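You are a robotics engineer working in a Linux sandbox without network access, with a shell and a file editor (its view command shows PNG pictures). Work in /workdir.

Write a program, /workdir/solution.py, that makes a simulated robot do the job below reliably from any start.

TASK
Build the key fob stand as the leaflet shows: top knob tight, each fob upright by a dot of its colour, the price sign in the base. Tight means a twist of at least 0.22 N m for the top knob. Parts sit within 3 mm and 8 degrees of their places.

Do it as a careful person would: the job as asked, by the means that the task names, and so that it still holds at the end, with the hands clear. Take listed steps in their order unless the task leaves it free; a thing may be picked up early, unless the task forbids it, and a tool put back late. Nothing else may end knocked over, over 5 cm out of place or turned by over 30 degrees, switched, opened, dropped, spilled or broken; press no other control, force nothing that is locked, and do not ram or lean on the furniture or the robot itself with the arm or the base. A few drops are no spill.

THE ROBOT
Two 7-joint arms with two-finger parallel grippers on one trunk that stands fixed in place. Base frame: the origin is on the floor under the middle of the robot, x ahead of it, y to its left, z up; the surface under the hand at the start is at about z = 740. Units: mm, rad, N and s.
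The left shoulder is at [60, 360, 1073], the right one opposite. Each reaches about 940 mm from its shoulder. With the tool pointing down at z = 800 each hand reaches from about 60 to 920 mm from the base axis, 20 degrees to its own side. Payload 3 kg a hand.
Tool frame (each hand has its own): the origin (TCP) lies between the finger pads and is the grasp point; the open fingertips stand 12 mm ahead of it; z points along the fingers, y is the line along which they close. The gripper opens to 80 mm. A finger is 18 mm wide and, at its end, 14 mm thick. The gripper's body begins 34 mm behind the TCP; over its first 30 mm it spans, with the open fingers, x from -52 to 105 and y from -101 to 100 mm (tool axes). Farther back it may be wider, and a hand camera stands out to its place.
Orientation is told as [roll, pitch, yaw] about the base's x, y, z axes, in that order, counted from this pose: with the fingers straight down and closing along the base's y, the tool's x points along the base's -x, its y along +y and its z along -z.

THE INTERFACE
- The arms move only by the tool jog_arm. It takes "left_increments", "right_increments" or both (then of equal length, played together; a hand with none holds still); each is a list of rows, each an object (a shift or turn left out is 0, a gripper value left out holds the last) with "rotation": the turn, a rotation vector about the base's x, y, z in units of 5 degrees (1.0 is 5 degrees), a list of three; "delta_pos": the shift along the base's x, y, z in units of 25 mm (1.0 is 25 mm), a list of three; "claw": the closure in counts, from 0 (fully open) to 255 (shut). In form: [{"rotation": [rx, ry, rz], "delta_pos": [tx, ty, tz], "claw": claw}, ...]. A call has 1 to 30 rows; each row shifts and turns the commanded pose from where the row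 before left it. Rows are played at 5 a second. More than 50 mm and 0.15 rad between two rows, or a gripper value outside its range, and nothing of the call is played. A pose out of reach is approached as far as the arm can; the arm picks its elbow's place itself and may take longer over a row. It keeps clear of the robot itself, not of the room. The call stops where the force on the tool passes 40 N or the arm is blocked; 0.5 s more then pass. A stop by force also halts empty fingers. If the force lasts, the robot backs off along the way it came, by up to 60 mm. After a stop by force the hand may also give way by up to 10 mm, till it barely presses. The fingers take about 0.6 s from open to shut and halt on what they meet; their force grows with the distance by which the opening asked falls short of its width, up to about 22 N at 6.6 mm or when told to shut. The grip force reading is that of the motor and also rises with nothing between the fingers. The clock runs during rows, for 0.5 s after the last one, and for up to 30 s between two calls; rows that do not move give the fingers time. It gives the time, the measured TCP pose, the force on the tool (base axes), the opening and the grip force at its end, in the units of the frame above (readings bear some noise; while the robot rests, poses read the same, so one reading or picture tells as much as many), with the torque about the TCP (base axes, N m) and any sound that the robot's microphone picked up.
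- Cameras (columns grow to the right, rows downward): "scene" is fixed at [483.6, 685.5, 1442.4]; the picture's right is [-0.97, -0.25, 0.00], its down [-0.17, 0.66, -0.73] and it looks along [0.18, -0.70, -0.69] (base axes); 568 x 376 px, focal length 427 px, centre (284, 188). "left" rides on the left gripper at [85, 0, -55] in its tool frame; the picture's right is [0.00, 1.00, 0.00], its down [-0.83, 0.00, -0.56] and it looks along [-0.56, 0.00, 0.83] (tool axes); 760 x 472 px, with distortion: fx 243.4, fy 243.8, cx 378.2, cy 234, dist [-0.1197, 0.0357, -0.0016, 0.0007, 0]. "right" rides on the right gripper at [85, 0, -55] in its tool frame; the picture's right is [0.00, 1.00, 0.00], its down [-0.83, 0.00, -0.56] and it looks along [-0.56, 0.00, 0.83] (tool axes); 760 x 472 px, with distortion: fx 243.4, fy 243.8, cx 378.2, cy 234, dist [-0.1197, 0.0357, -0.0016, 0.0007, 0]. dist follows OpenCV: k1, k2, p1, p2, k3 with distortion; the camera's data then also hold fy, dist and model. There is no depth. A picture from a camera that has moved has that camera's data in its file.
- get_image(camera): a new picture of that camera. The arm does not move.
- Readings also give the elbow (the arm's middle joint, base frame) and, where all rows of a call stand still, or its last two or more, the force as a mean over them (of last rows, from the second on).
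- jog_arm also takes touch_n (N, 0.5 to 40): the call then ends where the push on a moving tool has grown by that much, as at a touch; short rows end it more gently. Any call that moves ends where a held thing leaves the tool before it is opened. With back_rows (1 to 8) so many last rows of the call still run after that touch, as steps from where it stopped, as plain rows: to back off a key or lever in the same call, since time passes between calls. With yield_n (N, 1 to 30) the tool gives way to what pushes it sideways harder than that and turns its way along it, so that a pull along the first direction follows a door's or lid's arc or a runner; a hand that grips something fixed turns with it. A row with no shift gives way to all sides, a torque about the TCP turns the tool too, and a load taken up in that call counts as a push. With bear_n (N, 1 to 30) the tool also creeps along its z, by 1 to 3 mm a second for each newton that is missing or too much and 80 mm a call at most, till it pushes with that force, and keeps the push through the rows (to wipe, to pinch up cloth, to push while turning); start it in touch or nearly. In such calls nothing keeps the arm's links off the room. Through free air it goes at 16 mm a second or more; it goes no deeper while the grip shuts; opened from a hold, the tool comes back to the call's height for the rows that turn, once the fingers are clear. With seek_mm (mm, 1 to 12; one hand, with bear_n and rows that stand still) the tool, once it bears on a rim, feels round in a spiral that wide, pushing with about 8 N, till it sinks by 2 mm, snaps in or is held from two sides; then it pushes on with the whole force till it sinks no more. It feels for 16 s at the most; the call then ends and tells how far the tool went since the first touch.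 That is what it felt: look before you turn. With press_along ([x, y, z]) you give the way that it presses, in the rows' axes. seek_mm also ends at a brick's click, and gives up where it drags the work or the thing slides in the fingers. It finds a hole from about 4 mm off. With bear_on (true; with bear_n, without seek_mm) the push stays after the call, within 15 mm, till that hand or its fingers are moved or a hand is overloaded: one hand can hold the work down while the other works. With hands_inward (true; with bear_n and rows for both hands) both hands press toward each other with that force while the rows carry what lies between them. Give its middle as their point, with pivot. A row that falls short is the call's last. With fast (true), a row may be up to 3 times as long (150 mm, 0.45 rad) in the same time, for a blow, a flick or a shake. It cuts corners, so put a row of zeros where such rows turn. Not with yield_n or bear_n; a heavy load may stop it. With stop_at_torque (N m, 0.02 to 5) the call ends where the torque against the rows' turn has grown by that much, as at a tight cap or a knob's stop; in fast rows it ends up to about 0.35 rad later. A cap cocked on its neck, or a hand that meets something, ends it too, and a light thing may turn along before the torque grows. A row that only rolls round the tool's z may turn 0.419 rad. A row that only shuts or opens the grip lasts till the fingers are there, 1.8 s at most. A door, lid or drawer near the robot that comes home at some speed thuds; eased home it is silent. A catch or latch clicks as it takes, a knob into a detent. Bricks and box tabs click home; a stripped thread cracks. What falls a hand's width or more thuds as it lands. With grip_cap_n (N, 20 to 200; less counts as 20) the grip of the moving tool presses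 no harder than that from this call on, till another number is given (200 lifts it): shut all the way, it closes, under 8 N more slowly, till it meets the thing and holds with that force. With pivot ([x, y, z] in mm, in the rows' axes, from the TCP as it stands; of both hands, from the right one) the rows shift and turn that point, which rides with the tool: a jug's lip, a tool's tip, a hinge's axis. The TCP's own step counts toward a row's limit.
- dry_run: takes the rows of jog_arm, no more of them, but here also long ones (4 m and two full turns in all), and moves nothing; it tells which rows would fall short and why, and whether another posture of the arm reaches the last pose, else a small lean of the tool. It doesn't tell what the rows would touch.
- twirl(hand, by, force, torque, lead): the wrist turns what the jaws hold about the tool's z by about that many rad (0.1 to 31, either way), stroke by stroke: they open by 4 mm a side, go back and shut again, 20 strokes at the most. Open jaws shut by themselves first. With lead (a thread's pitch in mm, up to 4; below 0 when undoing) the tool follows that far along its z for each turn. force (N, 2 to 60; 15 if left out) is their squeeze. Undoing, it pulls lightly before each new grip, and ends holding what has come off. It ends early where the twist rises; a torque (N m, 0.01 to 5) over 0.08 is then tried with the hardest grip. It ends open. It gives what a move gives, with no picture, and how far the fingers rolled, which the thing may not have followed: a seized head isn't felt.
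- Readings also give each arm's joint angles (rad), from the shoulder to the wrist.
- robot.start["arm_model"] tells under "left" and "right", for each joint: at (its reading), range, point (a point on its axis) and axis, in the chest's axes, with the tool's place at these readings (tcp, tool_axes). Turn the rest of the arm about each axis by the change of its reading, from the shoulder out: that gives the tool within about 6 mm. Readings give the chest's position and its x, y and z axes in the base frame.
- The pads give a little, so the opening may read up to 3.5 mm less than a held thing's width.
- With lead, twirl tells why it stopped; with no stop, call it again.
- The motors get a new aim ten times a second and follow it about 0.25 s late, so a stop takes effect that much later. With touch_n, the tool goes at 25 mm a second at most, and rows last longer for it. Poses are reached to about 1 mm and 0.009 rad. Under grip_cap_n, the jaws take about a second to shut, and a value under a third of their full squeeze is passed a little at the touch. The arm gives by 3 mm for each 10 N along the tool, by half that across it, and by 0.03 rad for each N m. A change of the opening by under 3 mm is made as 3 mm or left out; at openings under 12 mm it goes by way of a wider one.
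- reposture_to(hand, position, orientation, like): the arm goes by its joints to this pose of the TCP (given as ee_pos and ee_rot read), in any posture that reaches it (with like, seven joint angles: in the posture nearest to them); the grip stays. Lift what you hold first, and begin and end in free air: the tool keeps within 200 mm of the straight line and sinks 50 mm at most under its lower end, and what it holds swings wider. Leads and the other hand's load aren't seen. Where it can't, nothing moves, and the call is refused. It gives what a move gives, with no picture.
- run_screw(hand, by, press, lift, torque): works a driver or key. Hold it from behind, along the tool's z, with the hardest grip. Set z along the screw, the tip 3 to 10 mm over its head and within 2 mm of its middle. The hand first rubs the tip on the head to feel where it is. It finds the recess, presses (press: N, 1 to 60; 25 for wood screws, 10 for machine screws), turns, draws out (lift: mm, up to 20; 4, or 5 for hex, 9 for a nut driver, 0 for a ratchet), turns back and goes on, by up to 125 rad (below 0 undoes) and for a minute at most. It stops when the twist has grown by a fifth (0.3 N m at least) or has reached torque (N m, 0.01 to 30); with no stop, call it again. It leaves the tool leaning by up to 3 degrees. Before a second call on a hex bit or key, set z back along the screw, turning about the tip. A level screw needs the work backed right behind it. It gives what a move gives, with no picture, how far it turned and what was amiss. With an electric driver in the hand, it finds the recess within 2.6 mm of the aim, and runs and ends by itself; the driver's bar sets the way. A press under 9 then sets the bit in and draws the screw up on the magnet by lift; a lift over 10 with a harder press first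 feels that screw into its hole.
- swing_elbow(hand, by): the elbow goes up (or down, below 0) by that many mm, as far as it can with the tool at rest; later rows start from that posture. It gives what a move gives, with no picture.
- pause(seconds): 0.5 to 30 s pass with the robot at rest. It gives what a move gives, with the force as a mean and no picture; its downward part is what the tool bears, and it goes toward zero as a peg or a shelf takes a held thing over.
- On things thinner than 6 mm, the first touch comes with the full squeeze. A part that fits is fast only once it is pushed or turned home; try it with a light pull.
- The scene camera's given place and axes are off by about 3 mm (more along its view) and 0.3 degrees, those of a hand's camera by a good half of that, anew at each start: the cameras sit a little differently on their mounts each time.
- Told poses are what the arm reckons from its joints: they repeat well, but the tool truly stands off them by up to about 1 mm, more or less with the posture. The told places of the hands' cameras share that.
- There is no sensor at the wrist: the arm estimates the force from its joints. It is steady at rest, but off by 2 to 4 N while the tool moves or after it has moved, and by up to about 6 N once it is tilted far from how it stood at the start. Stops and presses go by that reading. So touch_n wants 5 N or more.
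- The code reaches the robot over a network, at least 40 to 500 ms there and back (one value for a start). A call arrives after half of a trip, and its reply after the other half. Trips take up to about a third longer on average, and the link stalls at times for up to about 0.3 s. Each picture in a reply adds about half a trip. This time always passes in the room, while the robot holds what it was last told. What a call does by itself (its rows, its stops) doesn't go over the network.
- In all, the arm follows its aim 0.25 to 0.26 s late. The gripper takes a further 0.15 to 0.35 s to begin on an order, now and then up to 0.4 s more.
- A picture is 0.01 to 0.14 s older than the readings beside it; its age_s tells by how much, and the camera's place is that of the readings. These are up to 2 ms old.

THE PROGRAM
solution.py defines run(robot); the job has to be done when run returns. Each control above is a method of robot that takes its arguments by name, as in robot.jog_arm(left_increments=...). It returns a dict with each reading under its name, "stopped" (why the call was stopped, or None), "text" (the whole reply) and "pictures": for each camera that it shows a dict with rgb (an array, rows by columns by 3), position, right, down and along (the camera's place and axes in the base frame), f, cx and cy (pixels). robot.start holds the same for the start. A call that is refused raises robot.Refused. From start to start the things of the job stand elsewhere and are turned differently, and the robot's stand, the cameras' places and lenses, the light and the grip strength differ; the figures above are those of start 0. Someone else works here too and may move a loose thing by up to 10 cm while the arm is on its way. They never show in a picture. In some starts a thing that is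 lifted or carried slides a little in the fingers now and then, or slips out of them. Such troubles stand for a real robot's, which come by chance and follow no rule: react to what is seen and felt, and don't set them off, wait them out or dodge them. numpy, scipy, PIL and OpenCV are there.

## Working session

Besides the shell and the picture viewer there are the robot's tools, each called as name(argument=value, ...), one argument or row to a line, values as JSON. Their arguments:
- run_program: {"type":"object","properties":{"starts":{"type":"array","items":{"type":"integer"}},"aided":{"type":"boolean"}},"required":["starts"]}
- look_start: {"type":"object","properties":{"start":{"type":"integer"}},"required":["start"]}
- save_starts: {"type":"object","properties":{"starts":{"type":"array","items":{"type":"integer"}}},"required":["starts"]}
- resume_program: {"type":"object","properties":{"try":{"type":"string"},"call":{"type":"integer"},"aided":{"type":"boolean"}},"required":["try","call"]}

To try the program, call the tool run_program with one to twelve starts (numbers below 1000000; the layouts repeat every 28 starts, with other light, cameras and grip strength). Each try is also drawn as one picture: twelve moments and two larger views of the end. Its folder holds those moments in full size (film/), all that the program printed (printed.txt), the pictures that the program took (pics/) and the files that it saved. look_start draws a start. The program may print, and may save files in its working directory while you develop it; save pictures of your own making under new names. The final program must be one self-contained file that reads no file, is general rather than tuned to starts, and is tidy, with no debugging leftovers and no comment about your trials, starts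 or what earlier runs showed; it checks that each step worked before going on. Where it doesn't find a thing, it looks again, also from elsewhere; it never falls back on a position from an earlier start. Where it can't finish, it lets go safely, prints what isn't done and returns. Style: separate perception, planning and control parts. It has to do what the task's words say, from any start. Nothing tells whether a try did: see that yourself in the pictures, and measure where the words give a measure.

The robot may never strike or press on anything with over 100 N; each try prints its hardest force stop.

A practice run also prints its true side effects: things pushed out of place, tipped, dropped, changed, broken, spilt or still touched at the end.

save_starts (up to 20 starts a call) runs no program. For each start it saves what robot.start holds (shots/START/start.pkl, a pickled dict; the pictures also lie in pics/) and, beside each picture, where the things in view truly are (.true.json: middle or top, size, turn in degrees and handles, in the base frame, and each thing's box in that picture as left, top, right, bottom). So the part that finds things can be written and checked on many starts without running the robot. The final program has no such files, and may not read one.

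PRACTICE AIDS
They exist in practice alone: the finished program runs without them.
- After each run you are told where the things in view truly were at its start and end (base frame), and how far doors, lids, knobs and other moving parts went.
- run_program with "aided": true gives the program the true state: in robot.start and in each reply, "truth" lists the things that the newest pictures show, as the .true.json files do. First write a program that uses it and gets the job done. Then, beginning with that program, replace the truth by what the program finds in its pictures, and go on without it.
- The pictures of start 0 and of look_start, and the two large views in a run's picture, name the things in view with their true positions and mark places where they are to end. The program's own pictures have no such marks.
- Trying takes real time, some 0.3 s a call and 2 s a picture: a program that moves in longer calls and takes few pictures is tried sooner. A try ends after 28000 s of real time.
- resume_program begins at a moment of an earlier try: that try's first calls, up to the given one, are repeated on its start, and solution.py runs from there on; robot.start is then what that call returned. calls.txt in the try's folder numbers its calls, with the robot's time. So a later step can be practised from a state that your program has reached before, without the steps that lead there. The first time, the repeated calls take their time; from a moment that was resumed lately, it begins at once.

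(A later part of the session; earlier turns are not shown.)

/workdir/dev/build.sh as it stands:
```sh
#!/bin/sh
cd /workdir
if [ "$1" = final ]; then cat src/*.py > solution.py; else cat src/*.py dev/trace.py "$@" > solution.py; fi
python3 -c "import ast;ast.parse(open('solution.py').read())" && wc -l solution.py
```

```bash
cd /workdir && dev/ev 027_start58 | grep -v 'grip_seen\|refine base' | head -70
```

```text
2 = choose -> T(left short sleeve c0.3 pick[623.9 315.2 758. 0. -15. -150.] place[616.2 293.5 761.1 0. 55. -120.] drop0) relay
6 fit refine short sleeve pic 1 [622. 315.5 739.7 0.1 0 0.] d [-1.9 0.29 -0.33 0.06 0 0.] sup 0.88
8 = feel [622. 315.5 757.7 0. -15. -150.] -> 0.33
13 = feel [616.1 293.3 758.4 0. 55.1 -120.] -> 1.09
25 search short sleeve pic 3 2 True [621.4 292.6 755.9] z [0.48, 0.87, 0.0] xz -1.00 None
34 search short sleeve pic 6 3 True [620.9 292.6 755.9] z [-0.48, -0.87, 0.0] xz -1.00 None
36 = choose -> T(left long sleeve c0.3 pick[665.4 432.3 788. 0. 38. -75.] place[636.6 249.4 771.4 -16.4 -30.3 -66.3] drop0) relay
39 fit refine long sleeve pic 7 [665.2 433.1 739.9 0. 0. 0.] d [-0.2 0.83 -0.13 0.03 0.04 -0.] sup 0.84
41 = feel [665.2 433.1 787.9 0. 38. -75.] -> -0.07
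48 = feel [636.6 249.3 768.5 -16.4 -30.4 -66.3] -> 2.18
58 search long sleeve pic 9 2 True [642.4 226.6 755.9] z [0.18, -0.98, 0.0] xz -1.00 None
67 search long sleeve pic 12 3 True [642. 226.5 755.9] z [-0.19, 0.98, 0.0] xz -1.00 None
70 = choose -> T(right orange sleeve c0.1 pick[536.7 101.7 778. 0 -15. 165.] place[535.9 55.1 767.9 23.3 52. -176.] drop0) relay
74 fit refine orange sleeve pic 13 [536. 103. 739.2 0.1 0. -0.] d [-0.61 1.21 -0.78 0.09 0.01 -0.01] sup 0.65
76 = feel [536. 103. 777.2 0. -15. 165.] -> -0.12
83 = feel [536. 55.1 764.9 23.3 52. -176.] -> 1.85
96 search orange sleeve pic 15 2 True [554.1 48.1 755.9] z [0.94, -0.34, 0.0] xz -1.00 None
105 search orange sleeve pic 18 3 True [553.9 47.9 755.9] z [-0.94, 0.34, 0.0] xz -1.00 None
107 = choose -> T(left short sleeve c7.1 pick[621.8 294.4 758.8 0 45. 61.] place[739.7 92.6 899. 0. -45. -100.7] drop123)H([-2.8 0. 8.] z[0.7 0 0.7] w32+14)
111 fit refine short sleeve pic 19 [625.8 301.7 755.9 179.7 90. 60.1] d [0.07 0.37 0 0. 0 -0.6] sup 0.74
113 = feel [621.8 294.8 758.8 0 45. 60.4] -> -0.35
122 = feel [738.8 91.3 940.3 0. -45.1 -100.7] -> 11.92
127 = feel [738.6 90.6 940.3 0. -45.1 -100.7] -> 11.62
130 = feel [738.9 92.1 940.3 0. -45.1 -100.7] -> 0.32
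131 = feel [738.9 92.1 899.3 0. -45.1 -100.7] -> -0.49
137 fit sits short sleeve pic 21 [738.3 88.9 763.8 0. 0. -0.] d [0. 0 0. 0. 0. 0.] sup 0.00
137 = better_spot [large tier,long sleeve,small tier,..5] -> None
139 = choose -> T(left large tier c3.5 pick[847.2 413.5 772. 0 -15. -15.6] place[738.3 88.9 926.6 0. -15. 4.3] drop111)
144 fit refine large tier pic 23 [847.1 414.2 740.4 -0.1 0.1 59.4] d [-0.11 0.69 0.41 -0.08 -0.03 -0.02] sup 0.86
146 = feel [847.1 414.2 772.4 0. -15. -15.6] -> 0.09
152 = feel [740. 89.8 960.2 0. -15.2 4.2] -> -0.22
153 = feel [740. 89.8 927. 0. -15.2 4.2] -> 1.07
157 fit sits large tier pic 25 [739.8 89.3 784.3 0.1 0.1 79.3] d [-0.46 -0.52 0.13 -0.06 0.15 0.17] sup 0.90
159 = choose -> T(left long sleeve c3.6 pick[638.4 245.1 758.5 0 50. 101.1] place[741.4 92.1 906.6 0. -40. -115.8] drop47)H([-2.6 0. 46.] z[0.6 0. -0.8] w32+14)
162 fit refine long sleeve pic 26 [647.1 200.4 755.9 -100.5 90. 0.] d [-0.15 0.45 0 0 0 -0.58] sup 0.73
164 = feel [638.7 245.6 758.5 0 50. 100.5] -> -0.31
173 = feel [739.6 90.2 974.8 0. -39.9 -115.9] -> 10.31
176 = feel [739.2 89.5 974.8 0. -39.9 -115.9] -> -0.69
177 = feel [739.2 89.5 907.3 0. -39.9 -115.9] -> 0.20
181 fit sits long sleeve pic 28 [739. 87.7 813.2 -0.2 0.2 -0.] d [0.42 -0.39 -0.73 -0.17 0.16 -0.] sup 0.85
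181 = better_spot [small tier,orange sleeve,knob] -> None
184 = choose -> T(right small tier c1.6 pick[786.5 -88. 772. 0. -15. 45.8] place[738.6 88.1 926.8 0 -15. 34.1] drop27)
189 fit refine small tier pic 30 [787. -86.5 739.7 -0.2 0.1 0.7] d [0.51 1.5 -0.27 -0.16 0.13 -0.15] sup 0.88
191 = feel [787. -86.5 771.7 0. -15. 45.7] -> -0.13
197 = feel [739.4 89.3 959.3 0 -15.2 33.7] -> 0.30
198 = feel [739.4 89.3 926.1 0 -15.2 33.7] -> 0.49
202 fit sits small tier pic 32 [739.4 88.4 867. -0.3 0.2 -9.6] d [0.33 -0.69 -0.39 -0.29 0.24 1.63] sup 0.89
204 = choose -> T(right orange sleeve c1.9 pick[540.7 52.6 758.8 0 45. 160.1] place[739.3 86.2 933.4 0. -45. 93.7] drop0)H([-2.8 0. 36.] z[0.7 0. -0.7] w32+14)
207 fit refine orange sleeve pic 33 [574.4 41.7 755.9 -160.2 90. 0.] d [-0.17 1.3 0 0 0 0.07] sup 0.87
209 = feel [540.5 53.9 758.8 0. 45. 160.2] -> 0.05
215 = feel [738.9 86.5 963.7 0. -44.9 95.3] -> -0.35
216 = feel [738.9 86.5 933.7 0. -44.9 95.3] -> -0.05
222 fit sits orange sleeve pic 35 [739.3 88.7 897.4 -0.4 0.2 0.] d [0.72 -0.76 -0.48 -0.35 0.15 0.] sup 0.74
222 = better_spot [knob] -> None
225 = choose -> T(left knob c1.8 pick[634.9 497.1 757. 0. 45. -105.] place[738.7 89.6 964.9 0. 45. -114.7] drop0)
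229 fit refine knob pic 36 [634.8 498.6 738.6 0. 0 0.] d [-0.1 1.46 -1.39 0.01 0 0.] sup 0.87
231 = feel [634.8 498.6 755.6 0. 45. -105.] -> 0.59
239 = feel [737.4 89.1 961.8 0. 45. -115.6] -> 3.06
243 fit sits knob pic 38 [737.5 88.5 947.8 0. 0.1 0.] d [-0.02 -1.04 0.59 0.01 0.1 0.] sup 0.73
243 PRINT practice step done
244 PRINT Not done: red fob not in place, red fob not in place, red fob not in place, red fob not in place, blue fob not in place, blue fob not in place, blue fob not in place, blue fob not in place, 
```

```bash
cd /workdir && grep -c "passed its limit" runs/026_start56/log.txt; dev/build.sh
```

```text
0
2240 solution.py
```

run_program(
  starts=[59,63,65,67,68,69,70,72,73,76,78,79],
)

```text
start 59: the program ran to its end; ended at 1099 s after 454 calls; force stops 0; side effects: none; picture: runs/028_start59/film.png
truly, at the start (base frame, mm): stand base middle [674.0, -112.0, 847.0], turned -93.0 degrees; short sleeve middle [698.0, 306.0, 750.0], turned 176.0 degrees; long sleeve middle [508.0, -76.0, 767.0], turned -50.0 degrees; orange sleeve middle [548.0, 163.0, 762.0], turned -111.0 degrees; large tier middle [696.0, 99.0, 755.0], turned -19.0 degrees; small tier middle [776.0, -295.0, 755.0], turned -94.0 degrees; red key fob middle [530.0, -263.0, 778.0], turned -94.0 degrees; blue key fob middle [525.0, -325.0, 778.0], turned -94.0 degrees; red key fob middle [570.0, -266.0, 778.0], turned -94.0 degrees; blue key fob middle [565.0, -328.0, 778.0], turned -94.0 degrees; red key fob middle [609.0, -269.0, 778.0], turned -94.0 degrees; blue key fob middle [605.0, -331.0, 778.0], turned -94.0 degrees; red key fob middle [649.0, -272.0, 778.0], turned -94.0 degrees; blue key fob middle [645.0, -334.0, 778.0], turned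 -94.0 degrees; green key fob middle [520.0, -387.0, 778.0], turned -94.0 degrees; green key fob middle [560.0, -390.0, 778.0], turned -94.0 degrees
truly, at the end (base frame, mm): stand base middle [677.0, -98.0, 847.0], turned -34.0 degrees; long sleeve middle [693.0, -73.0, 841.0], turned 7.0 degrees; orange sleeve middle [694.0, -72.0, 920.0], turned -55.0 degrees; large tier middle [694.0, -73.0, 799.0], turned 56.0 degrees; small tier middle [693.0, -73.0, 883.0], turned -34.0 degrees; red key fob middle [630.0, -31.0, 822.0], turned -124.0 degrees; blue key fob middle [768.0, -58.0, 822.0], turned 101.0 degrees; red key fob middle [651.0, -136.0, 822.0], turned -34.0 degrees; blue key fob middle [680.0, 1.0, 822.0], turned 11.0 degrees; red key fob middle [757.0, -115.0, 822.0], turned -124.0 degrees; blue key fob middle [708.0, -148.0, 822.0], turned -169.0 degrees; red key fob middle [736.0, -10.0, 822.0], turned -34.0 degrees; blue key fob middle [619.0, -88.0, 822.0], turned 101.0 degrees; green key fob middle [661.0, -50.0, 906.0], turned -124.0 degrees; green key fob middle [671.0, -105.0, 906.0], turned 146.0 degrees; green key fob middle [716.0, -40.0, 906.0], turned -34.0 degrees
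[454] The key fob stand is built.
calls 454 pics 75 sim 1098.4 real 1184 heard [38, 66]

start 63: the program ran to its end; ended at 1054 s after 459 calls; force stops 0; side effects: none; picture: runs/028_start63/film.png
truly, at the start (base frame, mm): stand base middle [677.0, 181.0, 847.0], turned -64.0 degrees; short sleeve middle [527.0, 73.0, 750.0], turned 137.0 degrees; long sleeve middle [506.0, 318.0, 767.0], turned -113.0 degrees; orange sleeve middle [430.0, 385.0, 762.0], turned -177.0 degrees; large tier middle [656.0, 476.0, 755.0], turned -106.0 degrees; small tier middle [843.0, 7.0, 755.0], turned -6.0 degrees; red key fob middle [587.0, -61.0, 778.0], turned -75.0 degrees; blue key fob middle [603.0, -121.0, 778.0], turned -75.0 degrees; red key fob middle [626.0, -51.0, 778.0], turned -75.0 degrees; blue key fob middle [641.0, -111.0, 778.0], turned -75.0 degrees; red key fob middle [664.0, -41.0, 778.0], turned -75.0 degrees; blue key fob middle [680.0, -101.0, 778.0], turned -75.0 degrees; red key fob middle [703.0, -31.0, 778.0], turned -75.0 degrees; blue key fob middle [719.0, -91.0, 778.0], turned -75.0 degrees; green key fob middle [619.0, -181.0, 778.0], turned -75.0 degrees; green key fob middle [657.0, -171.0, 778.0], turned -75.0 degrees
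truly, at the end (base frame, mm): stand base middle [575.0, 131.0, 847.0], turned -64.0 degrees; long sleeve middle [602.0, 144.0, 841.0], turned -117.0 degrees; orange sleeve middle [602.0, 144.0, 920.0], turned 178.0 degrees; large tier middle [602.0, 144.0, 799.0], turned -64.0 degrees; small tier middle [602.0, 144.0, 883.0], turned 26.0 degrees; red key fob middle [568.0, 213.0, 822.0], turned -154.0 degrees; blue key fob middle [627.0, 216.0, 822.0], turned 162.0 degrees; red key fob middle [534.0, 111.0, 822.0], turned 116.0 degrees; blue key fob middle [530.0, 168.0, 822.0], turned 71.0 degrees; red key fob middle [670.0, 178.0, 822.0], turned 116.0 degrees; blue key fob middle [674.0, 120.0, 822.0], turned 71.0 degrees; red key fob middle [636.0, 77.0, 822.0], turned 26.0 degrees; blue key fob middle [578.0, 72.0, 822.0], turned -19.0 degrees; green key fob middle [566.0, 126.0, 906.0], turned -64.0 degrees; green key fob middle [584.0, 181.0, 906.0], turned -154.0 degrees; green key fob middle [638.0, 162.0, 906.0], turned 116.0 degrees
[459] The key fob stand is built.
calls 459 pics 71 sim 1054.1 real 1132 heard [37, 56]

start 65: the program ran to its end; ended at 1049 s after 486 calls; force stops 0; side effects: none; picture: runs/028_start65/film.png
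truly, at the start (base frame, mm): stand base middle [726.0, -56.0, 847.0], turned -100.0 degrees; short sleeve middle [575.0, 98.0, 750.0], turned -51.0 degrees; long sleeve middle [854.0, 60.0, 767.0], turned -64.0 degrees; orange sleeve middle [615.0, 240.0, 762.0], turned -22.0 degrees; large tier middle [827.0, 234.0, 755.0], turned -35.0 degrees; small tier middle [762.0, -245.0, 755.0], turned -8.0 degrees; red key fob middle [537.0, -202.0, 778.0], turned -105.0 degrees; blue key fob middle [521.0, -262.0, 778.0], turned -105.0 degrees; red key fob middle [576.0, -213.0, 778.0], turned -105.0 degrees; blue key fob middle [560.0, -273.0, 778.0], turned -105.0 degrees; red key fob middle [614.0, -223.0, 778.0], turned -105.0 degrees; blue key fob middle [598.0, -283.0, 778.0], turned -105.0 degrees; red key fob middle [653.0, -233.0, 778.0], turned -105.0 degrees; blue key fob middle [637.0, -293.0, 778.0], turned -105.0 degrees; green key fob middle [505.0, -322.0, 778.0], turned -105.0 degrees; green key fob middle [544.0, -332.0, 778.0], turned -105.0 degrees
truly, at the end (base frame, mm): stand base middle [710.0, -38.0, 847.0], turned -117.0 degrees; long sleeve middle [737.0, -51.0, 841.0], turned -90.0 degrees; orange sleeve middle [737.0, -51.0, 920.0], turned -34.0 degrees; large tier middle [737.0, -52.0, 799.0], turned -28.0 degrees; small tier middle [737.0, -51.0, 883.0], turned -27.0 degrees; red key fob middle [669.0, -17.0, 822.0], turned -118.0 degrees; blue key fob middle [759.0, -124.0, 822.0], turned 17.0 degrees; red key fob middle [702.0, -119.0, 822.0], turned 153.0 degrees; blue key fob middle [664.0, -74.0, 822.0], turned -73.0 degrees; red key fob middle [772.0, 15.0, 822.0], turned 152.0 degrees; blue key fob middle [809.0, -29.0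, 822.0], turned -73.0 degrees; red key fob middle [804.0, -87.0, 822.0], turned -118.0 degrees; blue key fob middle [714.0, 21.0, 822.0], turned 17.0 degrees; green key fob middle [773.0, -70.0, 906.0], turned 63.0 degrees; green key fob middle [754.0, -15.0, 906.0], turned 153.0 degrees; green key fob middle [701.0, -33.0, 906.0], turned 63.0 degrees
[486] The key fob stand is built.
calls 486 pics 75 sim 1048.9 real 1170 heard [36, 57]

start 67: the program ran to its end; ended at 1653 s after 700 calls; force stops 0; side effects: none; picture: runs/028_start67/film.png
truly, at the start (base frame, mm): stand base middle [738.0, 17.0, 847.0], turned 130.0 degrees; short sleeve middle [550.0, 107.0, 750.0], turned 2.0 degrees; long sleeve middle [542.0, 197.0, 767.0], turned 139.0 degrees; orange sleeve middle [577.0, 335.0, 762.0], turned -133.0 degrees; large tier middle [850.0, 268.0, 755.0], turned 72.0 degrees; small tier middle [776.0, -198.0, 755.0], turned -175.0 degrees; red key fob middle [552.0, -173.0, 778.0], turned -94.0 degrees; blue key fob middle [547.0, -235.0, 778.0], turned -94.0 degrees; red key fob middle [592.0, -176.0, 778.0], turned -94.0 degrees; blue key fob middle [587.0, -238.0, 778.0], turned -94.0 degrees; red key fob middle [631.0, -179.0, 778.0], turned -94.0 degrees; blue key fob middle [627.0, -241.0, 778.0], turned -94.0 degrees; red key fob middle [671.0, -182.0, 778.0], turned -94.0 degrees; blue key fob middle [666.0, -244.0, 778.0], turned -94.0 degrees; green key fob middle [542.0, -297.0, 778.0], turned -94.0 degrees; green key fob middle [582.0, -300.0, 778.0], turned -94.0 degrees
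truly, at the end (base frame, mm): stand base middle [703.0, 2.0, 847.0], turned 11.0 degrees; long sleeve middle [698.0, 32.0, 841.0], turned 12.0 degrees; orange sleeve middle [698.0, 32.0, 920.0], turned 72.0 degrees; large tier middle [698.0, 31.0, 799.0], turned -79.0 degrees; small tier middle [698.0, 32.0, 883.0], turned 100.0 degrees; red key fob middle [684.0, 106.0, 822.0], turned -170.0 degrees; blue key fob middle [655.0, -31.0, 822.0], turned -35.0 degrees; red key fob middle [773.0, 45.0, 822.0], turned -79.0 degrees; blue key fob middle [760.0, -11.0, 822.0], turned -124.0 degrees; red key fob middle [623.0, 17.0, 822.0], turned 101.0 degrees; blue key fob middle [635.0, 74.0, 822.0], turned 56.0 degrees; red key fob middle [712.0, -43.0, 822.0], turned -169.0 degrees; green key fob middle [737.0, 39.0, 906.0], turned 100.0 degrees; green key fob middle [704.0, -8.0, 906.0], turned 10.0 degrees; green key fob middle [691.0, 71.0, 906.0], turned 10.0 degrees; green key fob middle [658.0, 25.0, 906.0], turned 100.0 degrees
[310] blue fob has slipped from the fingers.
[400] blue fob has slipped from the fingers.
[422] blue fob is not where it was.
[539] blue fob does not go into its place.
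[700] The key fob stand is built.
calls 700 pics 102 sim 1653.0 real 1797 heard [37, 59]

start 68: the program ran to its end; ended at 1159 s after 463 calls; force stops 0; side effects: none; picture: runs/028_start68/film.png
truly, at the start (base frame, mm): stand base middle [646.0, -130.0, 847.0], turned -108.0 degrees; short sleeve middle [635.0, -2.0, 750.0], turned 63.0 degrees; long sleeve middle [536.0, 156.0, 767.0], turned 151.0 degrees; orange sleeve middle [529.0, 70.0, 762.0], turned -125.0 degrees; large tier middle [718.0, 159.0, 755.0], turned 164.0 degrees; small tier middle [699.0, -318.0, 755.0], turned -111.0 degrees; red key fob middle [483.0, -269.0, 778.0], turned -101.0 degrees; blue key fob middle [471.0, -330.0, 778.0], turned -101.0 degrees; red key fob middle [522.0, -276.0, 778.0], turned -101.0 degrees; blue key fob middle [511.0, -337.0, 778.0], turned -101.0 degrees; red key fob middle [561.0, -283.0, 778.0], turned -101.0 degrees; blue key fob middle [550.0, -344.0, 778.0], turned -101.0 degrees; red key fob middle [601.0, -291.0, 778.0], turned -101.0 degrees; blue key fob middle [589.0, -352.0, 778.0], turned -101.0 degrees; green key fob middle [460.0, -390.0, 778.0], turned -101.0 degrees; green key fob middle [499.0, -398.0, 778.0], turned -101.0 degrees
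truly, at the end (base frame, mm): stand base middle [663.0, -131.0, 847.0], turned -19.0 degrees; long sleeve middle [672.0, -103.0, 841.0], turned -125.0 degrees; orange sleeve middle [672.0, -103.0, 920.0], turned -40.0 degrees; large tier middle [673.0, -103.0, 799.0], turned -109.0 degrees; small tier middle [673.0, -103.0, 883.0], turned -19.0 degrees; red key fob middle [601.0, -78.0, 822.0], turned -109.0 degrees; blue key fob middle [706.0, -171.0, 822.0], turned 26.0 degrees; red key fob middle [744.0, -128.0, 822.0], turned -109.0 degrees; blue key fob middle [741.0, -69.0, 822.0], turned -64.0 degrees; red key fob middle [648.0, -175.0, 822.0], turned -19.0 degrees; blue key fob middle [604.0, -136.0, 822.0], turned 116.0 degrees; red key fob middle [697.0, -31.0, 822.0], turned 161.0 degrees; blue key fob middle [639.0, -35.0, 822.0], turned 26.0 degrees; green key fob middle [635.0, -90.0, 906.0], turned -110.0 degrees; green key fob middle [659.0, -141.0, 906.0], turned 161.0 degrees; green key fob middle [686.0, -65.0, 906.0], turned -19.0 degrees
[436] holder is not where it was.
[463] The key fob stand is built.
calls 463 pics 76 sim 1158.9 real 1238 heard [36, 59]

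start 69: the program ran to its end; ended at 1185 s after 502 calls; force stops 1, the hardest at 40 N; side effects: none; picture: runs/028_start69/film.png
truly, at the start (base frame, mm): stand base middle [730.0, 114.0, 847.0], turned -90.0 degrees; short sleeve middle [538.0, 440.0, 750.0], turned 177.0 degrees; long sleeve middle [536.0, 242.0, 767.0], turned 36.0 degrees; orange sleeve middle [565.0, 3.0, 762.0], turned -139.0 degrees; large tier middle [734.0, 426.0, 755.0], turned -122.0 degrees; small tier middle [845.0, -50.0, 755.0], turned -81.0 degrees; red key fob middle [578.0, -80.0, 778.0], turned -84.0 degrees; blue key fob middle [584.0, -141.0, 778.0], turned -84.0 degrees; red key fob middle [618.0, -75.0, 778.0], turned -84.0 degrees; blue key fob middle [624.0, -137.0, 778.0], turned -84.0 degrees; red key fob middle [657.0, -71.0, 778.0], turned -84.0 degrees; blue key fob middle [664.0, -133.0, 778.0], turned -84.0 degrees; red key fob middle [697.0, -67.0, 778.0], turned -84.0 degrees; blue key fob middle [704.0, -129.0, 778.0], turned -84.0 degrees; green key fob middle [591.0, -203.0, 778.0], turned -84.0 degrees; green key fob middle [631.0, -199.0, 778.0], turned -84.0 degrees
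truly, at the end (base frame, mm): stand base middle [666.0, 97.0, 847.0], turned 30.0 degrees; long sleeve middle [651.0, 123.0, 841.0], turned 159.0 degrees; orange sleeve middle [651.0, 123.0, 920.0], turned -19.0 degrees; large tier middle [651.0, 123.0, 799.0], turned 29.0 degrees; small tier middle [651.0, 123.0, 883.0], turned 30.0 degrees; red key fob middle [585.0, 85.0, 822.0], turned -60.0 degrees; blue key fob middle [631.0, 50.0, 822.0], turned -16.0 degrees; red key fob middle [688.0, 57.0, 822.0], turned -151.0 degrees; blue key fob middle [671.0, 196.0, 822.0], turned -15.0 degrees; red key fob middle [717.0, 161.0, 822.0], turned -60.0 degrees; blue key fob middle [724.0, 103.0, 822.0], turned -106.0 degrees; red key fob middle [614.0, 189.0, 822.0], turned 29.0 degrees; blue key fob middle [578.0, 144.0, 822.0], turned -106.0 degrees; green key fob middle [616.0, 103.0, 906.0], turned -61.0 degrees; green key fob middle [671.0, 89.0, 906.0], turned 30.0 degrees; green key fob middle [685.0, 143.0, 906.0], turned 120.0 degrees
[107] orange sleeve is not where it was.
[502] The key fob stand is built.
calls 502 pics 76 sim 1184.8 real 1320 heard [38, 58]

start 70: the program ran to its end; ended at 1000 s after 436 calls; force stops 0; side effects: none; picture: runs/028_start70/film.png
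truly, at the start (base frame, mm): stand base middle [687.0, 302.0, 847.0], turned -75.0 degrees; short sleeve middle [545.0, 146.0, 750.0], turned -157.0 degrees; long sleeve middle [497.0, 405.0, 767.0], turned -42.0 degrees; orange sleeve middle [482.0, 560.0, 762.0], turned -94.0 degrees; large tier middle [688.0, 574.0, 755.0], turned -103.0 degrees; small tier middle [803.0, 145.0, 755.0], turned 136.0 degrees; red key fob middle [584.0, 80.0, 778.0], turned -78.0 degrees; blue key fob middle [597.0, 19.0, 778.0], turned -78.0 degrees; red key fob middle [623.0, 88.0, 778.0], turned -78.0 degrees; blue key fob middle [636.0, 28.0, 778.0], turned -78.0 degrees; red key fob middle [662.0, 97.0, 778.0], turned -78.0 degrees; blue key fob middle [675.0, 36.0, 778.0], turned -78.0 degrees; red key fob middle [701.0, 105.0, 778.0], turned -78.0 degrees; blue key fob middle [714.0, 44.0, 778.0], turned -78.0 degrees; green key fob middle [610.0, -41.0, 778.0], turned -78.0 degrees; green key fob middle [649.0, -33.0, 778.0], turned -78.0 degrees
truly, at the end (base frame, mm): stand base middle [688.0, 323.0, 847.0], turned -118.0 degrees; long sleeve middle [714.0, 309.0, 841.0], turned -86.0 degrees; orange sleeve middle [714.0, 308.0, 920.0], turned -132.0 degrees; large tier middle [715.0, 309.0, 799.0], turned -118.0 degrees; small tier middle [714.0, 309.0, 883.0], turned 61.0 degrees; red key fob middle [750.0, 376.0, 822.0], turned 153.0 degrees; blue key fob middle [737.0, 236.0, 822.0], turned 17.0 degrees; red key fob middle [648.0, 345.0, 822.0], turned 61.0 degrees; blue key fob middle [642.0, 287.0, 822.0], turned 107.0 degrees; red key fob middle [679.0, 242.0, 822.0], turned 152.0 degrees; blue key fob middle [787.0, 331.0, 822.0], turned -73.0 degrees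; red key fob middle [782.0, 273.0, 822.0], turned -118.0 degrees; blue key fob middle [693.0, 381.0, 822.0], turned -164.0 degrees; green key fob middle [695.0, 274.0, 906.0], turned -29.0 degrees; green key fob middle [679.0, 328.0, 906.0], turned -118.0 degrees; green key fob middle [750.0, 289.0, 906.0], turned 61.0 degrees
[436] On the way out, the left arm has not got to its aim (out of reach).
[436] The key fob stand is built.
calls 436 pics 73 sim 999.7 real 1105 heard [38, 58]

start 72: the program ran to its end; ended at 989 s after 428 calls; force stops 0; side effects: none; picture: runs/028_start72/film.png
truly, at the start (base frame, mm): stand base middle [724.0, 226.0, 847.0], turned -85.0 degrees; short sleeve middle [547.0, 489.0, 750.0], turned 99.0 degrees; long sleeve middle [563.0, 239.0, 767.0], turned 143.0 degrees; orange sleeve middle [500.0, 555.0, 762.0], turned 150.0 degrees; large tier middle [771.0, 523.0, 755.0], turned -142.0 degrees; small tier middle [816.0, 64.0, 755.0], turned 3.0 degrees; red key fob middle [569.0, 21.0, 778.0], turned -84.0 degrees; blue key fob middle [575.0, -41.0, 778.0], turned -84.0 degrees; red key fob middle [608.0, 25.0, 778.0], turned -84.0 degrees; blue key fob middle [614.0, -37.0, 778.0], turned -84.0 degrees; red key fob middle [648.0, 29.0, 778.0], turned -84.0 degrees; blue key fob middle [654.0, -33.0, 778.0], turned -84.0 degrees; red key fob middle [688.0, 32.0, 778.0], turned -84.0 degrees; blue key fob middle [694.0, -29.0, 778.0], turned -84.0 degrees; green key fob middle [581.0, -103.0, 778.0], turned -84.0 degrees; green key fob middle [621.0, -99.0, 778.0], turned -84.0 degrees
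truly, at the end (base frame, mm): stand base middle [631.0, 259.0, 847.0], turned -160.0 degrees; long sleeve middle [642.0, 232.0, 841.0], turned 72.0 degrees; orange sleeve middle [642.0, 231.0, 920.0], turned 80.0 degrees; large tier middle [642.0, 231.0, 799.0], turned 110.0 degrees; small tier middle [642.0, 231.0, 883.0], turned 20.0 degrees; red key fob middle [713.0, 257.0, 822.0], turned 110.0 degrees; blue key fob middle [674.0, 300.0, 822.0], turned 155.0 degrees; red key fob middle [616.0, 302.0, 822.0], turned 21.0 degrees; blue key fob middle [711.0, 199.0, 822.0], turned -115.0 degrees; red key fob middle [571.0, 204.0, 822.0], turned -71.0 degrees; blue key fob middle [610.0, 162.0, 822.0], turned 155.0 degrees; red key fob middle [668.0, 159.0, 822.0], turned 20.0 degrees; blue key fob middle [573.0, 263.0, 822.0], turned -115.0 degrees; green key fob middle [628.0, 269.0, 906.0], turned -160.0 degrees; green key fob middle [680.0, 245.0, 906.0], turned 110.0 degrees; green key fob middle [604.0, 218.0, 906.0], turned -70.0 degrees
[428] The key fob stand is built.
calls 428 pics 71 sim 989.0 real 1041 heard [37, 56]

start 73: the program ran to its end; ended at 1186 s after 488 calls; force stops 0; side effects: none; picture: runs/028_start73/film.png
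truly, at the start (base frame, mm): stand base middle [737.0, 6.0, 847.0], turned 109.0 degrees; short sleeve middle [548.0, -36.0, 750.0], turned 165.0 degrees; long sleeve middle [570.0, 108.0, 767.0], turned -160.0 degrees; orange sleeve middle [616.0, 267.0, 762.0], turned -90.0 degrees; large tier middle [773.0, 289.0, 755.0], turned -23.0 degrees; small tier middle [837.0, -181.0, 755.0], turned 97.0 degrees; red key fob middle [565.0, -188.0, 778.0], turned -87.0 degrees; blue key fob middle [568.0, -250.0, 778.0], turned -87.0 degrees; red key fob middle [605.0, -186.0, 778.0], turned -87.0 degrees; blue key fob middle [608.0, -248.0, 778.0], turned -87.0 degrees; red key fob middle [645.0, -184.0, 778.0], turned -87.0 degrees; blue key fob middle [648.0, -246.0, 778.0], turned -87.0 degrees; red key fob middle [684.0, -182.0, 778.0], turned -87.0 degrees; blue key fob middle [688.0, -244.0, 778.0], turned -87.0 degrees; green key fob middle [571.0, -312.0, 778.0], turned -87.0 degrees; green key fob middle [611.0, -310.0, 778.0], turned -87.0 degrees
truly, at the end (base frame, mm): stand base middle [670.0, 35.0, 847.0], turned -139.0 degrees; long sleeve middle [690.0, 11.0, 841.0], turned -48.0 degrees; orange sleeve middle [691.0, 12.0, 920.0], turned 25.0 degrees; large tier middle [690.0, 12.0, 799.0], turned 130.0 degrees; small tier middle [690.0, 11.0, 883.0], turned -50.0 degrees; red key fob middle [632.0, -37.0, 822.0], turned -49.0 degrees; blue key fob middle [684.0, -63.0, 822.0], turned -5.0 degrees; red key fob middle [747.0, 62.0, 822.0], turned -50.0 degrees; blue key fob middle [696.0, 88.0, 822.0], turned -5.0 degrees; red key fob middle [739.0, -46.0, 822.0], turned 40.0 degrees; blue key fob middle [765.0, 6.0, 822.0], turned -95.0 degrees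; red key fob middle [640.0, 70.0, 822.0], turned 40.0 degrees; blue key fob middle [614.0, 18.0, 822.0], turned 85.0 degrees; green key fob middle [664.0, 42.0, 906.0], turned -140.0 degrees; green key fob middle [659.0, -14.0, 906.0], turned 130.0 degrees; green key fob middle [721.0, 38.0, 906.0], turned -50.0 degrees
[91] small tier is not where it was.
[488] The key fob stand is built.
calls 488 pics 79 sim 1186.2 real 1276 heard [38, 59]

start 76: the program ran to its end; ended at 1115 s after 463 calls; force stops 0; side effects: none; picture: runs/028_start76/film.png
truly, at the start (base frame, mm): stand base middle [700.0, 8.0, 847.0], turned -84.0 degrees; short sleeve middle [633.0, -124.0, 750.0], turned 98.0 degrees; long sleeve middle [730.0, -127.0, 767.0], turned 153.0 degrees; orange sleeve middle [643.0, 173.0, 762.0], turned -126.0 degrees; large tier middle [810.0, 239.0, 755.0], turned 178.0 degrees; small tier middle [843.0, -168.0, 755.0], turned 77.0 degrees; red key fob middle [605.0, -199.0, 778.0], turned -87.0 degrees; blue key fob middle [608.0, -261.0, 778.0], turned -87.0 degrees; red key fob middle [645.0, -197.0, 778.0], turned -87.0 degrees; blue key fob middle [647.0, -259.0, 778.0], turned -87.0 degrees; red key fob middle [685.0, -195.0, 778.0], turned -87.0 degrees; blue key fob middle [687.0, -257.0, 778.0], turned -87.0 degrees; red key fob middle [725.0, -193.0, 778.0], turned -87.0 degrees; blue key fob middle [727.0, -255.0, 778.0], turned -87.0 degrees; green key fob middle [610.0, -323.0, 778.0], turned -87.0 degrees; green key fob middle [650.0, -321.0, 778.0], turned -87.0 degrees
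truly, at the end (base frame, mm): stand base middle [671.0, 15.0, 847.0], turned -101.0 degrees; long sleeve middle [701.0, 9.0, 841.0], turned 140.0 degrees; orange sleeve middle [701.0, 9.0, 920.0], turned -138.0 degrees; large tier middle [701.0, 9.0, 799.0], turned 168.0 degrees; small tier middle [701.0, 10.0, 883.0], turned 79.0 degrees; red key fob middle [716.0, 83.0, 822.0], turned 169.0 degrees; blue key fob middle [743.0, -54.0, 822.0], turned 33.0 degrees; red key fob middle [686.0, -65.0, 822.0], turned 168.0 degrees; blue key fob middle [764.0, 51.0, 822.0], turned -57.0 degrees; red key fob middle [626.0, 24.0, 822.0], turned 78.0 degrees; blue key fob middle [638.0, -33.0, 822.0], turned 123.0 degrees; red key fob middle [776.0, -6.0, 822.0], turned -102.0 degrees; blue key fob middle [659.0, 72.0, 822.0], turned 33.0 degrees; green key fob middle [661.0, 17.0, 906.0], turned -101.0 degrees; green key fob middle [709.0, 48.0, 906.0], turned -11.0 degrees; green key fob middle [740.0, 2.0, 906.0], turned -101.0 degrees
[463] The key fob stand is built.
calls 463 pics 75 sim 1115.3 real 1228 heard [38, 61]

start 78: the program ran to its end; ended at 1736 s after 746 calls; force stops 0; side effects: none; picture: runs/028_start78/film.png
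truly, at the start (base frame, mm): stand base middle [669.0, 203.0, 847.0], turned -77.0 degrees; short sleeve middle [571.0, 296.0, 750.0], turned -155.0 degrees; long sleeve middle [532.0, 117.0, 767.0], turned -107.0 degrees; orange sleeve middle [821.0, 214.0, 762.0], turned -22.0 degrees; large tier middle [625.0, 486.0, 755.0], turned -65.0 degrees; small tier middle [792.0, 80.0, 755.0], turned 101.0 degrees; red key fob middle [568.0, 1.0, 778.0], turned -77.0 degrees; blue key fob middle [583.0, -59.0, 778.0], turned -77.0 degrees; red key fob middle [607.0, 11.0, 778.0], turned -77.0 degrees; blue key fob middle [621.0, -50.0, 778.0], turned -77.0 degrees; red key fob middle [646.0, 20.0, 778.0], turned -77.0 degrees; blue key fob middle [660.0, -40.0, 778.0], turned -77.0 degrees; red key fob middle [685.0, 29.0, 778.0], turned -77.0 degrees; blue key fob middle [699.0, -31.0, 778.0], turned -77.0 degrees; green key fob middle [597.0, -119.0, 778.0], turned -77.0 degrees; green key fob middle [636.0, -110.0, 778.0], turned -77.0 degrees
truly, at the end (base frame, mm): stand base middle [559.0, 288.0, 847.0], turned -78.0 degrees; long sleeve middle [588.0, 294.0, 841.0], turned -108.0 degrees; orange sleeve middle [588.0, 294.0, 920.0], turned -9.0 degrees; large tier middle [588.0, 294.0, 799.0], turned -78.0 degrees; small tier middle [588.0, 294.0, 883.0], turned 102.0 degrees; red key fob middle [572.0, 368.0, 822.0], turned -168.0 degrees; blue key fob middle [629.0, 357.0, 822.0], turned -33.0 degrees; red key fob middle [604.0, 219.0, 822.0], turned -168.0 degrees; blue key fob middle [651.0, 252.0, 822.0], turned -123.0 degrees; red key fob middle [662.0, 310.0, 822.0], turned -78.0 degrees; blue key fob middle [547.0, 230.0, 822.0], turned 147.0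 degrees; red key fob middle [513.0, 278.0, 822.0], turned -78.0 degrees; blue key fob middle [524.0, 335.0, 822.0], turned -123.0 degrees; green key fob middle [580.0, 333.0, 906.0], turned -168.0 degrees; green key fob middle [627.0, 303.0, 906.0], turned 102.0 degrees; green key fob middle [549.0, 285.0, 906.0], turned -78.0 degrees
[203] red fob has slipped from the fingers.
[254] red fob has slipped from the fingers.
[372] blue fob has slipped from the fingers.
[520] blue fob does not sit in its place.
[554] blue fob has slipped from the fingers.
[746] The key fob stand is built.
calls 746 pics 110 sim 1736.1 real 1692 heard [37, 56]

start 79: the program ran to its end; ended at 1140 s after 497 calls; force stops 0; side effects: none; picture: runs/028_start79/film.png
truly, at the start (base frame, mm): stand base middle [660.0, 15.0, 847.0], turned -111.0 degrees; short sleeve middle [631.0, 306.0, 750.0], turned 103.0 degrees; long sleeve middle [513.0, 163.0, 767.0], turned -58.0 degrees; orange sleeve middle [625.0, 214.0, 762.0], turned 21.0 degrees; large tier middle [817.0, 232.0, 755.0], turned 8.0 degrees; small tier middle [756.0, -256.0, 755.0], turned 163.0 degrees; red key fob middle [487.0, -81.0, 778.0], turned -105.0 degrees; blue key fob middle [472.0, -141.0, 778.0], turned -105.0 degrees; red key fob middle [526.0, -91.0, 778.0], turned -105.0 degrees; blue key fob middle [510.0, -151.0, 778.0], turned -105.0 degrees; red key fob middle [565.0, -101.0, 778.0], turned -105.0 degrees; blue key fob middle [549.0, -161.0, 778.0], turned -105.0 degrees; red key fob middle [603.0, -112.0, 778.0], turned -105.0 degrees; blue key fob middle [588.0, -171.0, 778.0], turned -105.0 degrees; green key fob middle [456.0, -201.0, 778.0], turned -105.0 degrees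; green key fob middle [494.0, -211.0, 778.0], turned -105.0 degrees
truly, at the end (base frame, mm): stand base middle [684.0, 43.0, 847.0], turned 21.0 degrees; long sleeve middle [673.0, 71.0, 841.0], turned 69.0 degrees; orange sleeve middle [674.0, 71.0, 920.0], turned 141.0 degrees; large tier middle [673.0, 71.0, 799.0], turned 111.0 degrees; small tier middle [674.0, 71.0, 883.0], turned -69.0 degrees; red key fob middle [602.0, 44.0, 822.0], turned -69.0 degrees; blue key fob middle [642.0, 1.0, 822.0], turned -24.0 degrees; red key fob middle [743.0, 98.0, 822.0], turned -69.0 degrees; blue key fob middle [703.0, 140.0, 822.0], turned -24.0 degrees; red key fob middle [701.0, 0.0, 822.0], turned 21.0 degrees; blue key fob middle [743.0, 40.0, 822.0], turned -114.0 degrees; red key fob middle [645.0, 141.0, 822.0], turned 21.0 degrees; blue key fob middle [604.0, 101.0, 822.0], turned 66.0 degrees; green key fob middle [688.0, 34.0, 906.0], turned 21.0 degrees; green key fob middle [711.0, 86.0, 906.0], turned 111.0 degrees; green key fob middle [659.0, 108.0, 906.0], turned -159.0 degrees
[76] knob has been moved.
[130] orange sleeve is not where it was.
[497] The key fob stand is built.
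calls 497 pics 81 sim 1139.8 real 1221 heard [45, 66]
```

```bash
cd /workdir && cp -r src src_028; n=$(grep 'passed its limit' runs/028_start69/log.txt | awk '{print $1}' | head -1); W=210 dev/lg 028_start69 $((n-3)) $((n+3)) q | sed 's/ q \[[^]]*\]//'; echo; W=260 dev/lg 028_start70 433 436 q | grep jog; echo; dev/ev 028_start68 430 452 | cut -c1-150; cat dev/t17.py
```

```text
166 jog l 6 {t9} [760. 114.7 963.6] [-0.1 0.2 -63.9] F [1.3 2.2 -1.6] Tz 0.08 w 50.0 
166 = feel [760.1 114.8 963.6 0. 0. -64.1] -> -0.00
167 twi l 0 {'by': 31, 'force': 30, 'torque': 0.2, 'lead': 1.0} [759.4 114.5 960.9] [0. 0.3 135.5] F [0.2 1.1 -2.1] Tz -0.01 w 54.4 ['fingers rolled: 18.5', 'stro
167 = run_down knob -> False
168 twi l 0 {'by': 31, 'force': 30, 'torque': 0.2, 'lead': 1.0} [760.7 114.8 958.9] [0.5 -0.7 135.] F [1.2 1.8 -3.2] Tz -0.04 w 54.4 ['fingers rolled: 15.708', 's
168 = run_down knob -> False
169 twi l 0 {'by': 31, 'force': 30, 'torque': 0.2, 'lead': 1.0} [760.2 114.6 959.1] [-0.3 0.3 -45.2] F [-0.4 0.8 -2.9] Tz 0.00 w 35.1 the force on the tool passed 
169 = run_down knob -> True
170 jog l 6 [760.2 114.5 959.1] [-0.1 -0.1 -64.3] F [0.7 2.2 -2.4] Tz -0.14 w 35.5 
171 jog l 1 [760.2 114.5 959.1] [-0.1 -0.1 -64.2] F [0.6 2.4 -2.3] Tz -0.13 w 35.5 
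172 jog l 8 {'bear_n': 15} [760.2 114.5 959.2] [0. -0.2 -64.2] F [-4.7 4.9 14.7] Tz -0.15 w 35.5 

433 jog l 1 [610.7 365.6 786.1] [0.1 -27.2 -28.6] F [-1.6 -0.4 1.2] Tz 0.24 w 64.2 q [-0.422 0.689 0.169 1.997 -2.066 -0.26 1.311] 
434 jog l 5 [610.4 365.2 814.5] [0. -27.2 -28.5] F [-2.4 -0.6 0.2] Tz 0.07 w 64.2 q [-0.3 0.62 0.042 2. -2.075 -0.342 1.386] 
436 jog l 13 [537.6 422.5 906.1] [-2.9 -18.4 -19.] F [-1.5 0.4 0.5] Tz 0.11 w 64.2 q [-0.159 0.36 -0.166 2.049 -2.59 -0.574 2.053] 

430 fit sits green fob pic 70 [709.1 -114.1 870. -0.1 -0.3 -19.6] d [-0.07 0.86 -1.12 -0.17 -0.27 -0.07] sup 0.85
432 = choose -> T(right sign c5.3 pick[671.9 -418.4 778. 0. -27. -10.3] place[631.8 -212.8 784.9 0. -27. 70.5] drop0)
436 fit refine holder pic 71 [674.6 -419.1 738.6 0. 0. 167.8] d [2.69 -0.71 -1.43 -0.02 0 -1.91] sup 0.31
436  the holder is not where it was.
443 search holder pic 73 2 True [671. -428. 747.] z [-0.0, 0.0, 1.0] xz 0.00 None
445 = choose -> T(right sign c5.3 pick[671. -428. 778. 0 -27. -11.5] place[631.8 -212.8 784.9 0. -27. 70.5] drop0)
448 fit refine holder pic 74 [671.9 -427.7 738.9 0 0.1 -11.6] d [0.84 0.27 -1.11 0. 0.07 -0.13] sup 0.83
448 fit refine sign pic 74 [672.1 -427.7 742.8 0 0.1 -11.3] d [0.22 -0.04 -0.11 -0.01 0. 0.35] sup 0.84
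450 = feel [672.1 -427.7 776.8 0. -27. -11.3] -> 0.42
exec(open('/workdir/dev/w.py').read())
# top-down picture of the end state of mock/real runs
def topview(B,size=420,c=None,span=700,hand=None):
    c=B.base.middle if c is None else c
    g=np.stack(np.meshgrid(c[0]-np.linspace(-span/2,span/2,size),c[1]-np.linspace(-span/2,span/2,size),indexing='ij'),-1).reshape(-1,2)
    o=np.r_[c[:2],1e5]; sc=Scene(B.bodies+([hand] if hand else [])); d,s=sc.cast(o,unit(np.c_[g,np.full(len(g),TABLE_Z)]-o))
    pal=np.array([(90,95,105),(30,30,30),(255,255,255),(110,70,45),(215,180,120),(240,120,30),(240,220,40),(220,30,30),(50,90,230),(40,170,60),(10,10,10),(90,70,40),(200,200,200)])
    im=pal[sc.colours[s]].reshape(size,size,3).astype(np.uint8); e=ndimage.morphological_gradient(s.reshape(size,size),2)>0; im[e]=im[e]*.6
    px=lambda P:np.int32((c[:2]-P)[:,::-1]*size/span+size/2)
    cv2.polylines(im,[px(B.table)],True,(255,255,255))
    for P,h in B.clutter: cv2.polylines(im,[px(P)],True,(0,0,0))
    return im
if __name__=='__main__':
    ims=[]
    for n in sys.argv[1:]:
        r=Run(n); B=r.bench(); ims.append(topview(B)); print(n,'base',B.base.pose[:2,3],[(b.name,b.middle,b.tipped,getattr(B.host_of(b),'name',None)) for b in [B.bodies[i] for i in r.d['end']['todo'][:1]]])
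    save('a.png',grid(ims,min(3,len(ims))))
```

```bash
cd /workdir && dev/ev 028_start67 400 580 | awk '!/= feel/ || n++<9' | cut -c1-170; echo;  dev/ev 028_start78 485 556 | cut -c1-170
```

```text
400  the blue fob has slipped from the fingers.
407 search blue fob pic 65 2 True [766.7 -104.4 743.5] z [-0.58, 0.82, 0.0] xz 1.00 None
416 search blue fob pic 68 3 True [767. -104.8 743.5] z [-0.56, 0.83, -0.0] xz -1.00 None
416 = choose -> None
418 = choose -> T(right blue fob c10.2 pick[777.1 -119.7 752.5 0. 0. 124.] place[586.9 183.8 752.5 0. 0. 160.] drop0)H([-9. 0. 16.] z[1. 0. -0.] w28+14 shallow) relay
422 fit refine blue fob pic 69 [785.5 -132.9 743.5 -125.2 90. 0.] d [-0.48 0.05 0. 0. 0. 1.26] sup 0.02
422  the blue fob is not where it was.
429 search blue fob pic 71 2 True [754.7 -203.1 743.5] z [-0.63, 0.78, 0.0] xz -1.00 None
438 search blue fob pic 74 3 True [770. -223. 743.5] z [0.63, -0.77, 0.0] xz -1.00 None
438 = choose -> None
440 = choose -> T(right blue fob c9.1 pick[767.5 -219.9 754.4 0 15. -50.6] place[574. 190. 754.4 0. 15. 180.] drop0)H([-10.9 0. 30.] z[1. 0. -0.3] w28+14 shallow) relay
443 fit refine blue fob pic 75 [748.6 -196.8 743.5 51.1 90. 0.] d [0.23 -0.12 0 0. 0. -0.53] sup 0.48
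447 = feel [767.5 -220.2 751.4 0 15. -51.1] -> 2.68
456 = feel [573.8 190. 750.9 0. 15.1 180.] -> 6.88
460 = choose -> T(right blue fob c4.3 pick[574. 190. 755.3 0. 45. 180.] place[687.8 -70.8 816.4 0. -45. 85.2] drop0)H([-11.8 0. 30.] z[0.7 0. -0.7] w28+14 shallow)
462 fit refine blue fob pic 76 [606.6 189.1 743.5 -178.1 90. 0.] d [2.57 -0.87 0 0. 0 -1.86] sup 0.50
466 = feel [576.6 190.1 752.3 0 45. 178.1] -> 2.55
471 fit refine base pic 77 [696.4 23.1 739.7 -0.1 -0.4 -48.5] d [0.98 6.21 1.49 -0.15 -0.36 0.93] sup 0.75
471 fit refine large tier pic 77 [695.9 23.3 783.6 0. 0.3 131.2] d [0.02 0.26 0.01 0.04 -0.05 0.03] sup 0.71
471 fit grip_seen blue fob pic 77 [689.2 -60.6 814.8 0.1 0.7 85.] d [0.07 0.28 0.53 0.06 -0.03 -0.04] sup 0.34
471 fit grip_seen blue fob pic 77 [689. -62. 815.3 0. -2.3 85.] d [1.44 0.25 1.04 0.07 2.95 -0.08] sup 0.39
475 = feel [690. -63.8 814.6 0. -45.3 86.2] -> 20.86
482 = feel [690. -63. 814.6 0. -45.3 86.2] -> 15.46
487 = feel [689.9 -64.6 814.6 0. -45.3 86.2] -> 15.76
492 = feel [689.1 -63.7 814.6 0. -45.3 86.2] -> 15.66
497 = feel [690.9 -63.9 814.6 0. -45.3 86.2] -> 15.76
502 = feel [690.1 -62.2 814.6 0. -45.3 86.2] -> 15.46
539  the blue fob does not go into its place.
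553 search blue fob pic 79 2 True [692.9 -27.6 803.4] z [0.02, 1.0, 0.0] xz 1.00 large tier
563 search blue fob pic 82 3 True [691.5 -51.7 803.5] z [-0.09, -1.0, 0.0] xz -1.00 large tier
565 = choose -> T(right blue fob c11.0 pick[691.8 -47.7 814.3 0 60. -94.9] place[690. -63.3 817.9 0. -30. 86.2] drop0)H([-10.8 0. 30.] z[0.5 0. -0.9] w28+14 shallow)
568 fit refine base pic 83 [697.1 30.3 738.5 0.1 0 -47.9] d [0.73 7.22 -1.14 0.36 0.08 0.57] sup 0.79
568 fit refine blue fob pic 83 [694.1 -16.8 802.1 -163.3 89.6 102.1] d [-1.44 -5.76 0 0. 0 -0.31] sup 0.85
578 fit refine base pic 84 [697.5 30.8 739.5 -0.1 -0.2 -47.6] d [0.33 0.56 0.94 -0.21 0.05 0.29] sup 0.77
578 fit refine large tier pic 84 [697.1 30.9 783.5 0. 0.1 132.3] d [0.04 -0.02 0.02 0 -0.02 0.25] sup 0.74
578 fit grip_seen blue fob pic 84 [692.3 -45.4 814. 0.1 -0.5 86.6] d [-0.6 0.29 0.6 0.04 0.16 -0.03] sup 0.87
578 fit grip_seen blue fob pic 84 [692.3 -44.6 813.9 0.1 -1. 86.5] d [-1.42 0.3 0.51 0.04 0.67 -0.07] sup 0.89

489 = feel [652.6 253.1 823.4 0. -24. 147.] -> 13.33
494 = feel [651.2 254. 823.4 0. -24. 147.] -> 12.83
499 = feel [651.6 251.6 823.4 0. -24. 147.] -> 12.33
504 = feel [650.3 252.5 823.4 0. -24. 147.] -> 11.73
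509 = feel [653.4 251.5 823.4 0. -24. 147.] -> 10.93
512 fit sits blue fob pic 71 [650.8 253. 787.9 0.2 -0.3 -33.] d [-0.71 0.32 0.01 -0.02 -0.4 0.03] sup 0.17
517 fit sits blue fob pic 72 [651.5 252.7 787.9 0. 0. -33.] d [0. 0 0. 0. 0. 0.] sup 0.00
520 fit sits blue fob pic 73 [652.2 252. 787.8 0. 0.2 -32.1] d [0.73 -0.71 -0.01 0.17 0.18 0.91] sup 0.06
520  the blue fob does not sit in its place.
526 search base pic 75 2 True [588.5 293.2 847.5] z [-0.0, 0.0, 1.0] xz 0.00 None
532 search blue fob pic 77 2 True [673. 238.1 800.6] z [0.83, -0.56, -0.0] xz -1.00 base
543 search blue fob pic 80 3 True [672.2 238.1 802.6] z [0.84, -0.55, -0.0] xz -1.00 base
545 = choose -> T(left blue fob c8.5 pick[668.9 240.3 814.5 0. 45. -33.2] place[662.2 245.4 818. 0. -45. 147.2] drop0)H([-11.8 0. 30.] z[0.7 0. -0.7] w28+14 shallow)
548 fit refine base pic 81 [587.9 293.6 739.9 0. 0.4 12.5] d [-0.66 0.4 -0.11 -0.05 0.36 0.07] sup 0.78
548 fit refine blue fob pic 81 [643.6 257.2 802.2 -139. 89.6 -172.2] d [0.05 -0.05 0 0. 0. -0.03] sup 0.90
550 = feel [668.8 240.8 810.9 -0.3 45.3 -33.4] -> 2.52
554  the blue fob has slipped from the fingers.
```

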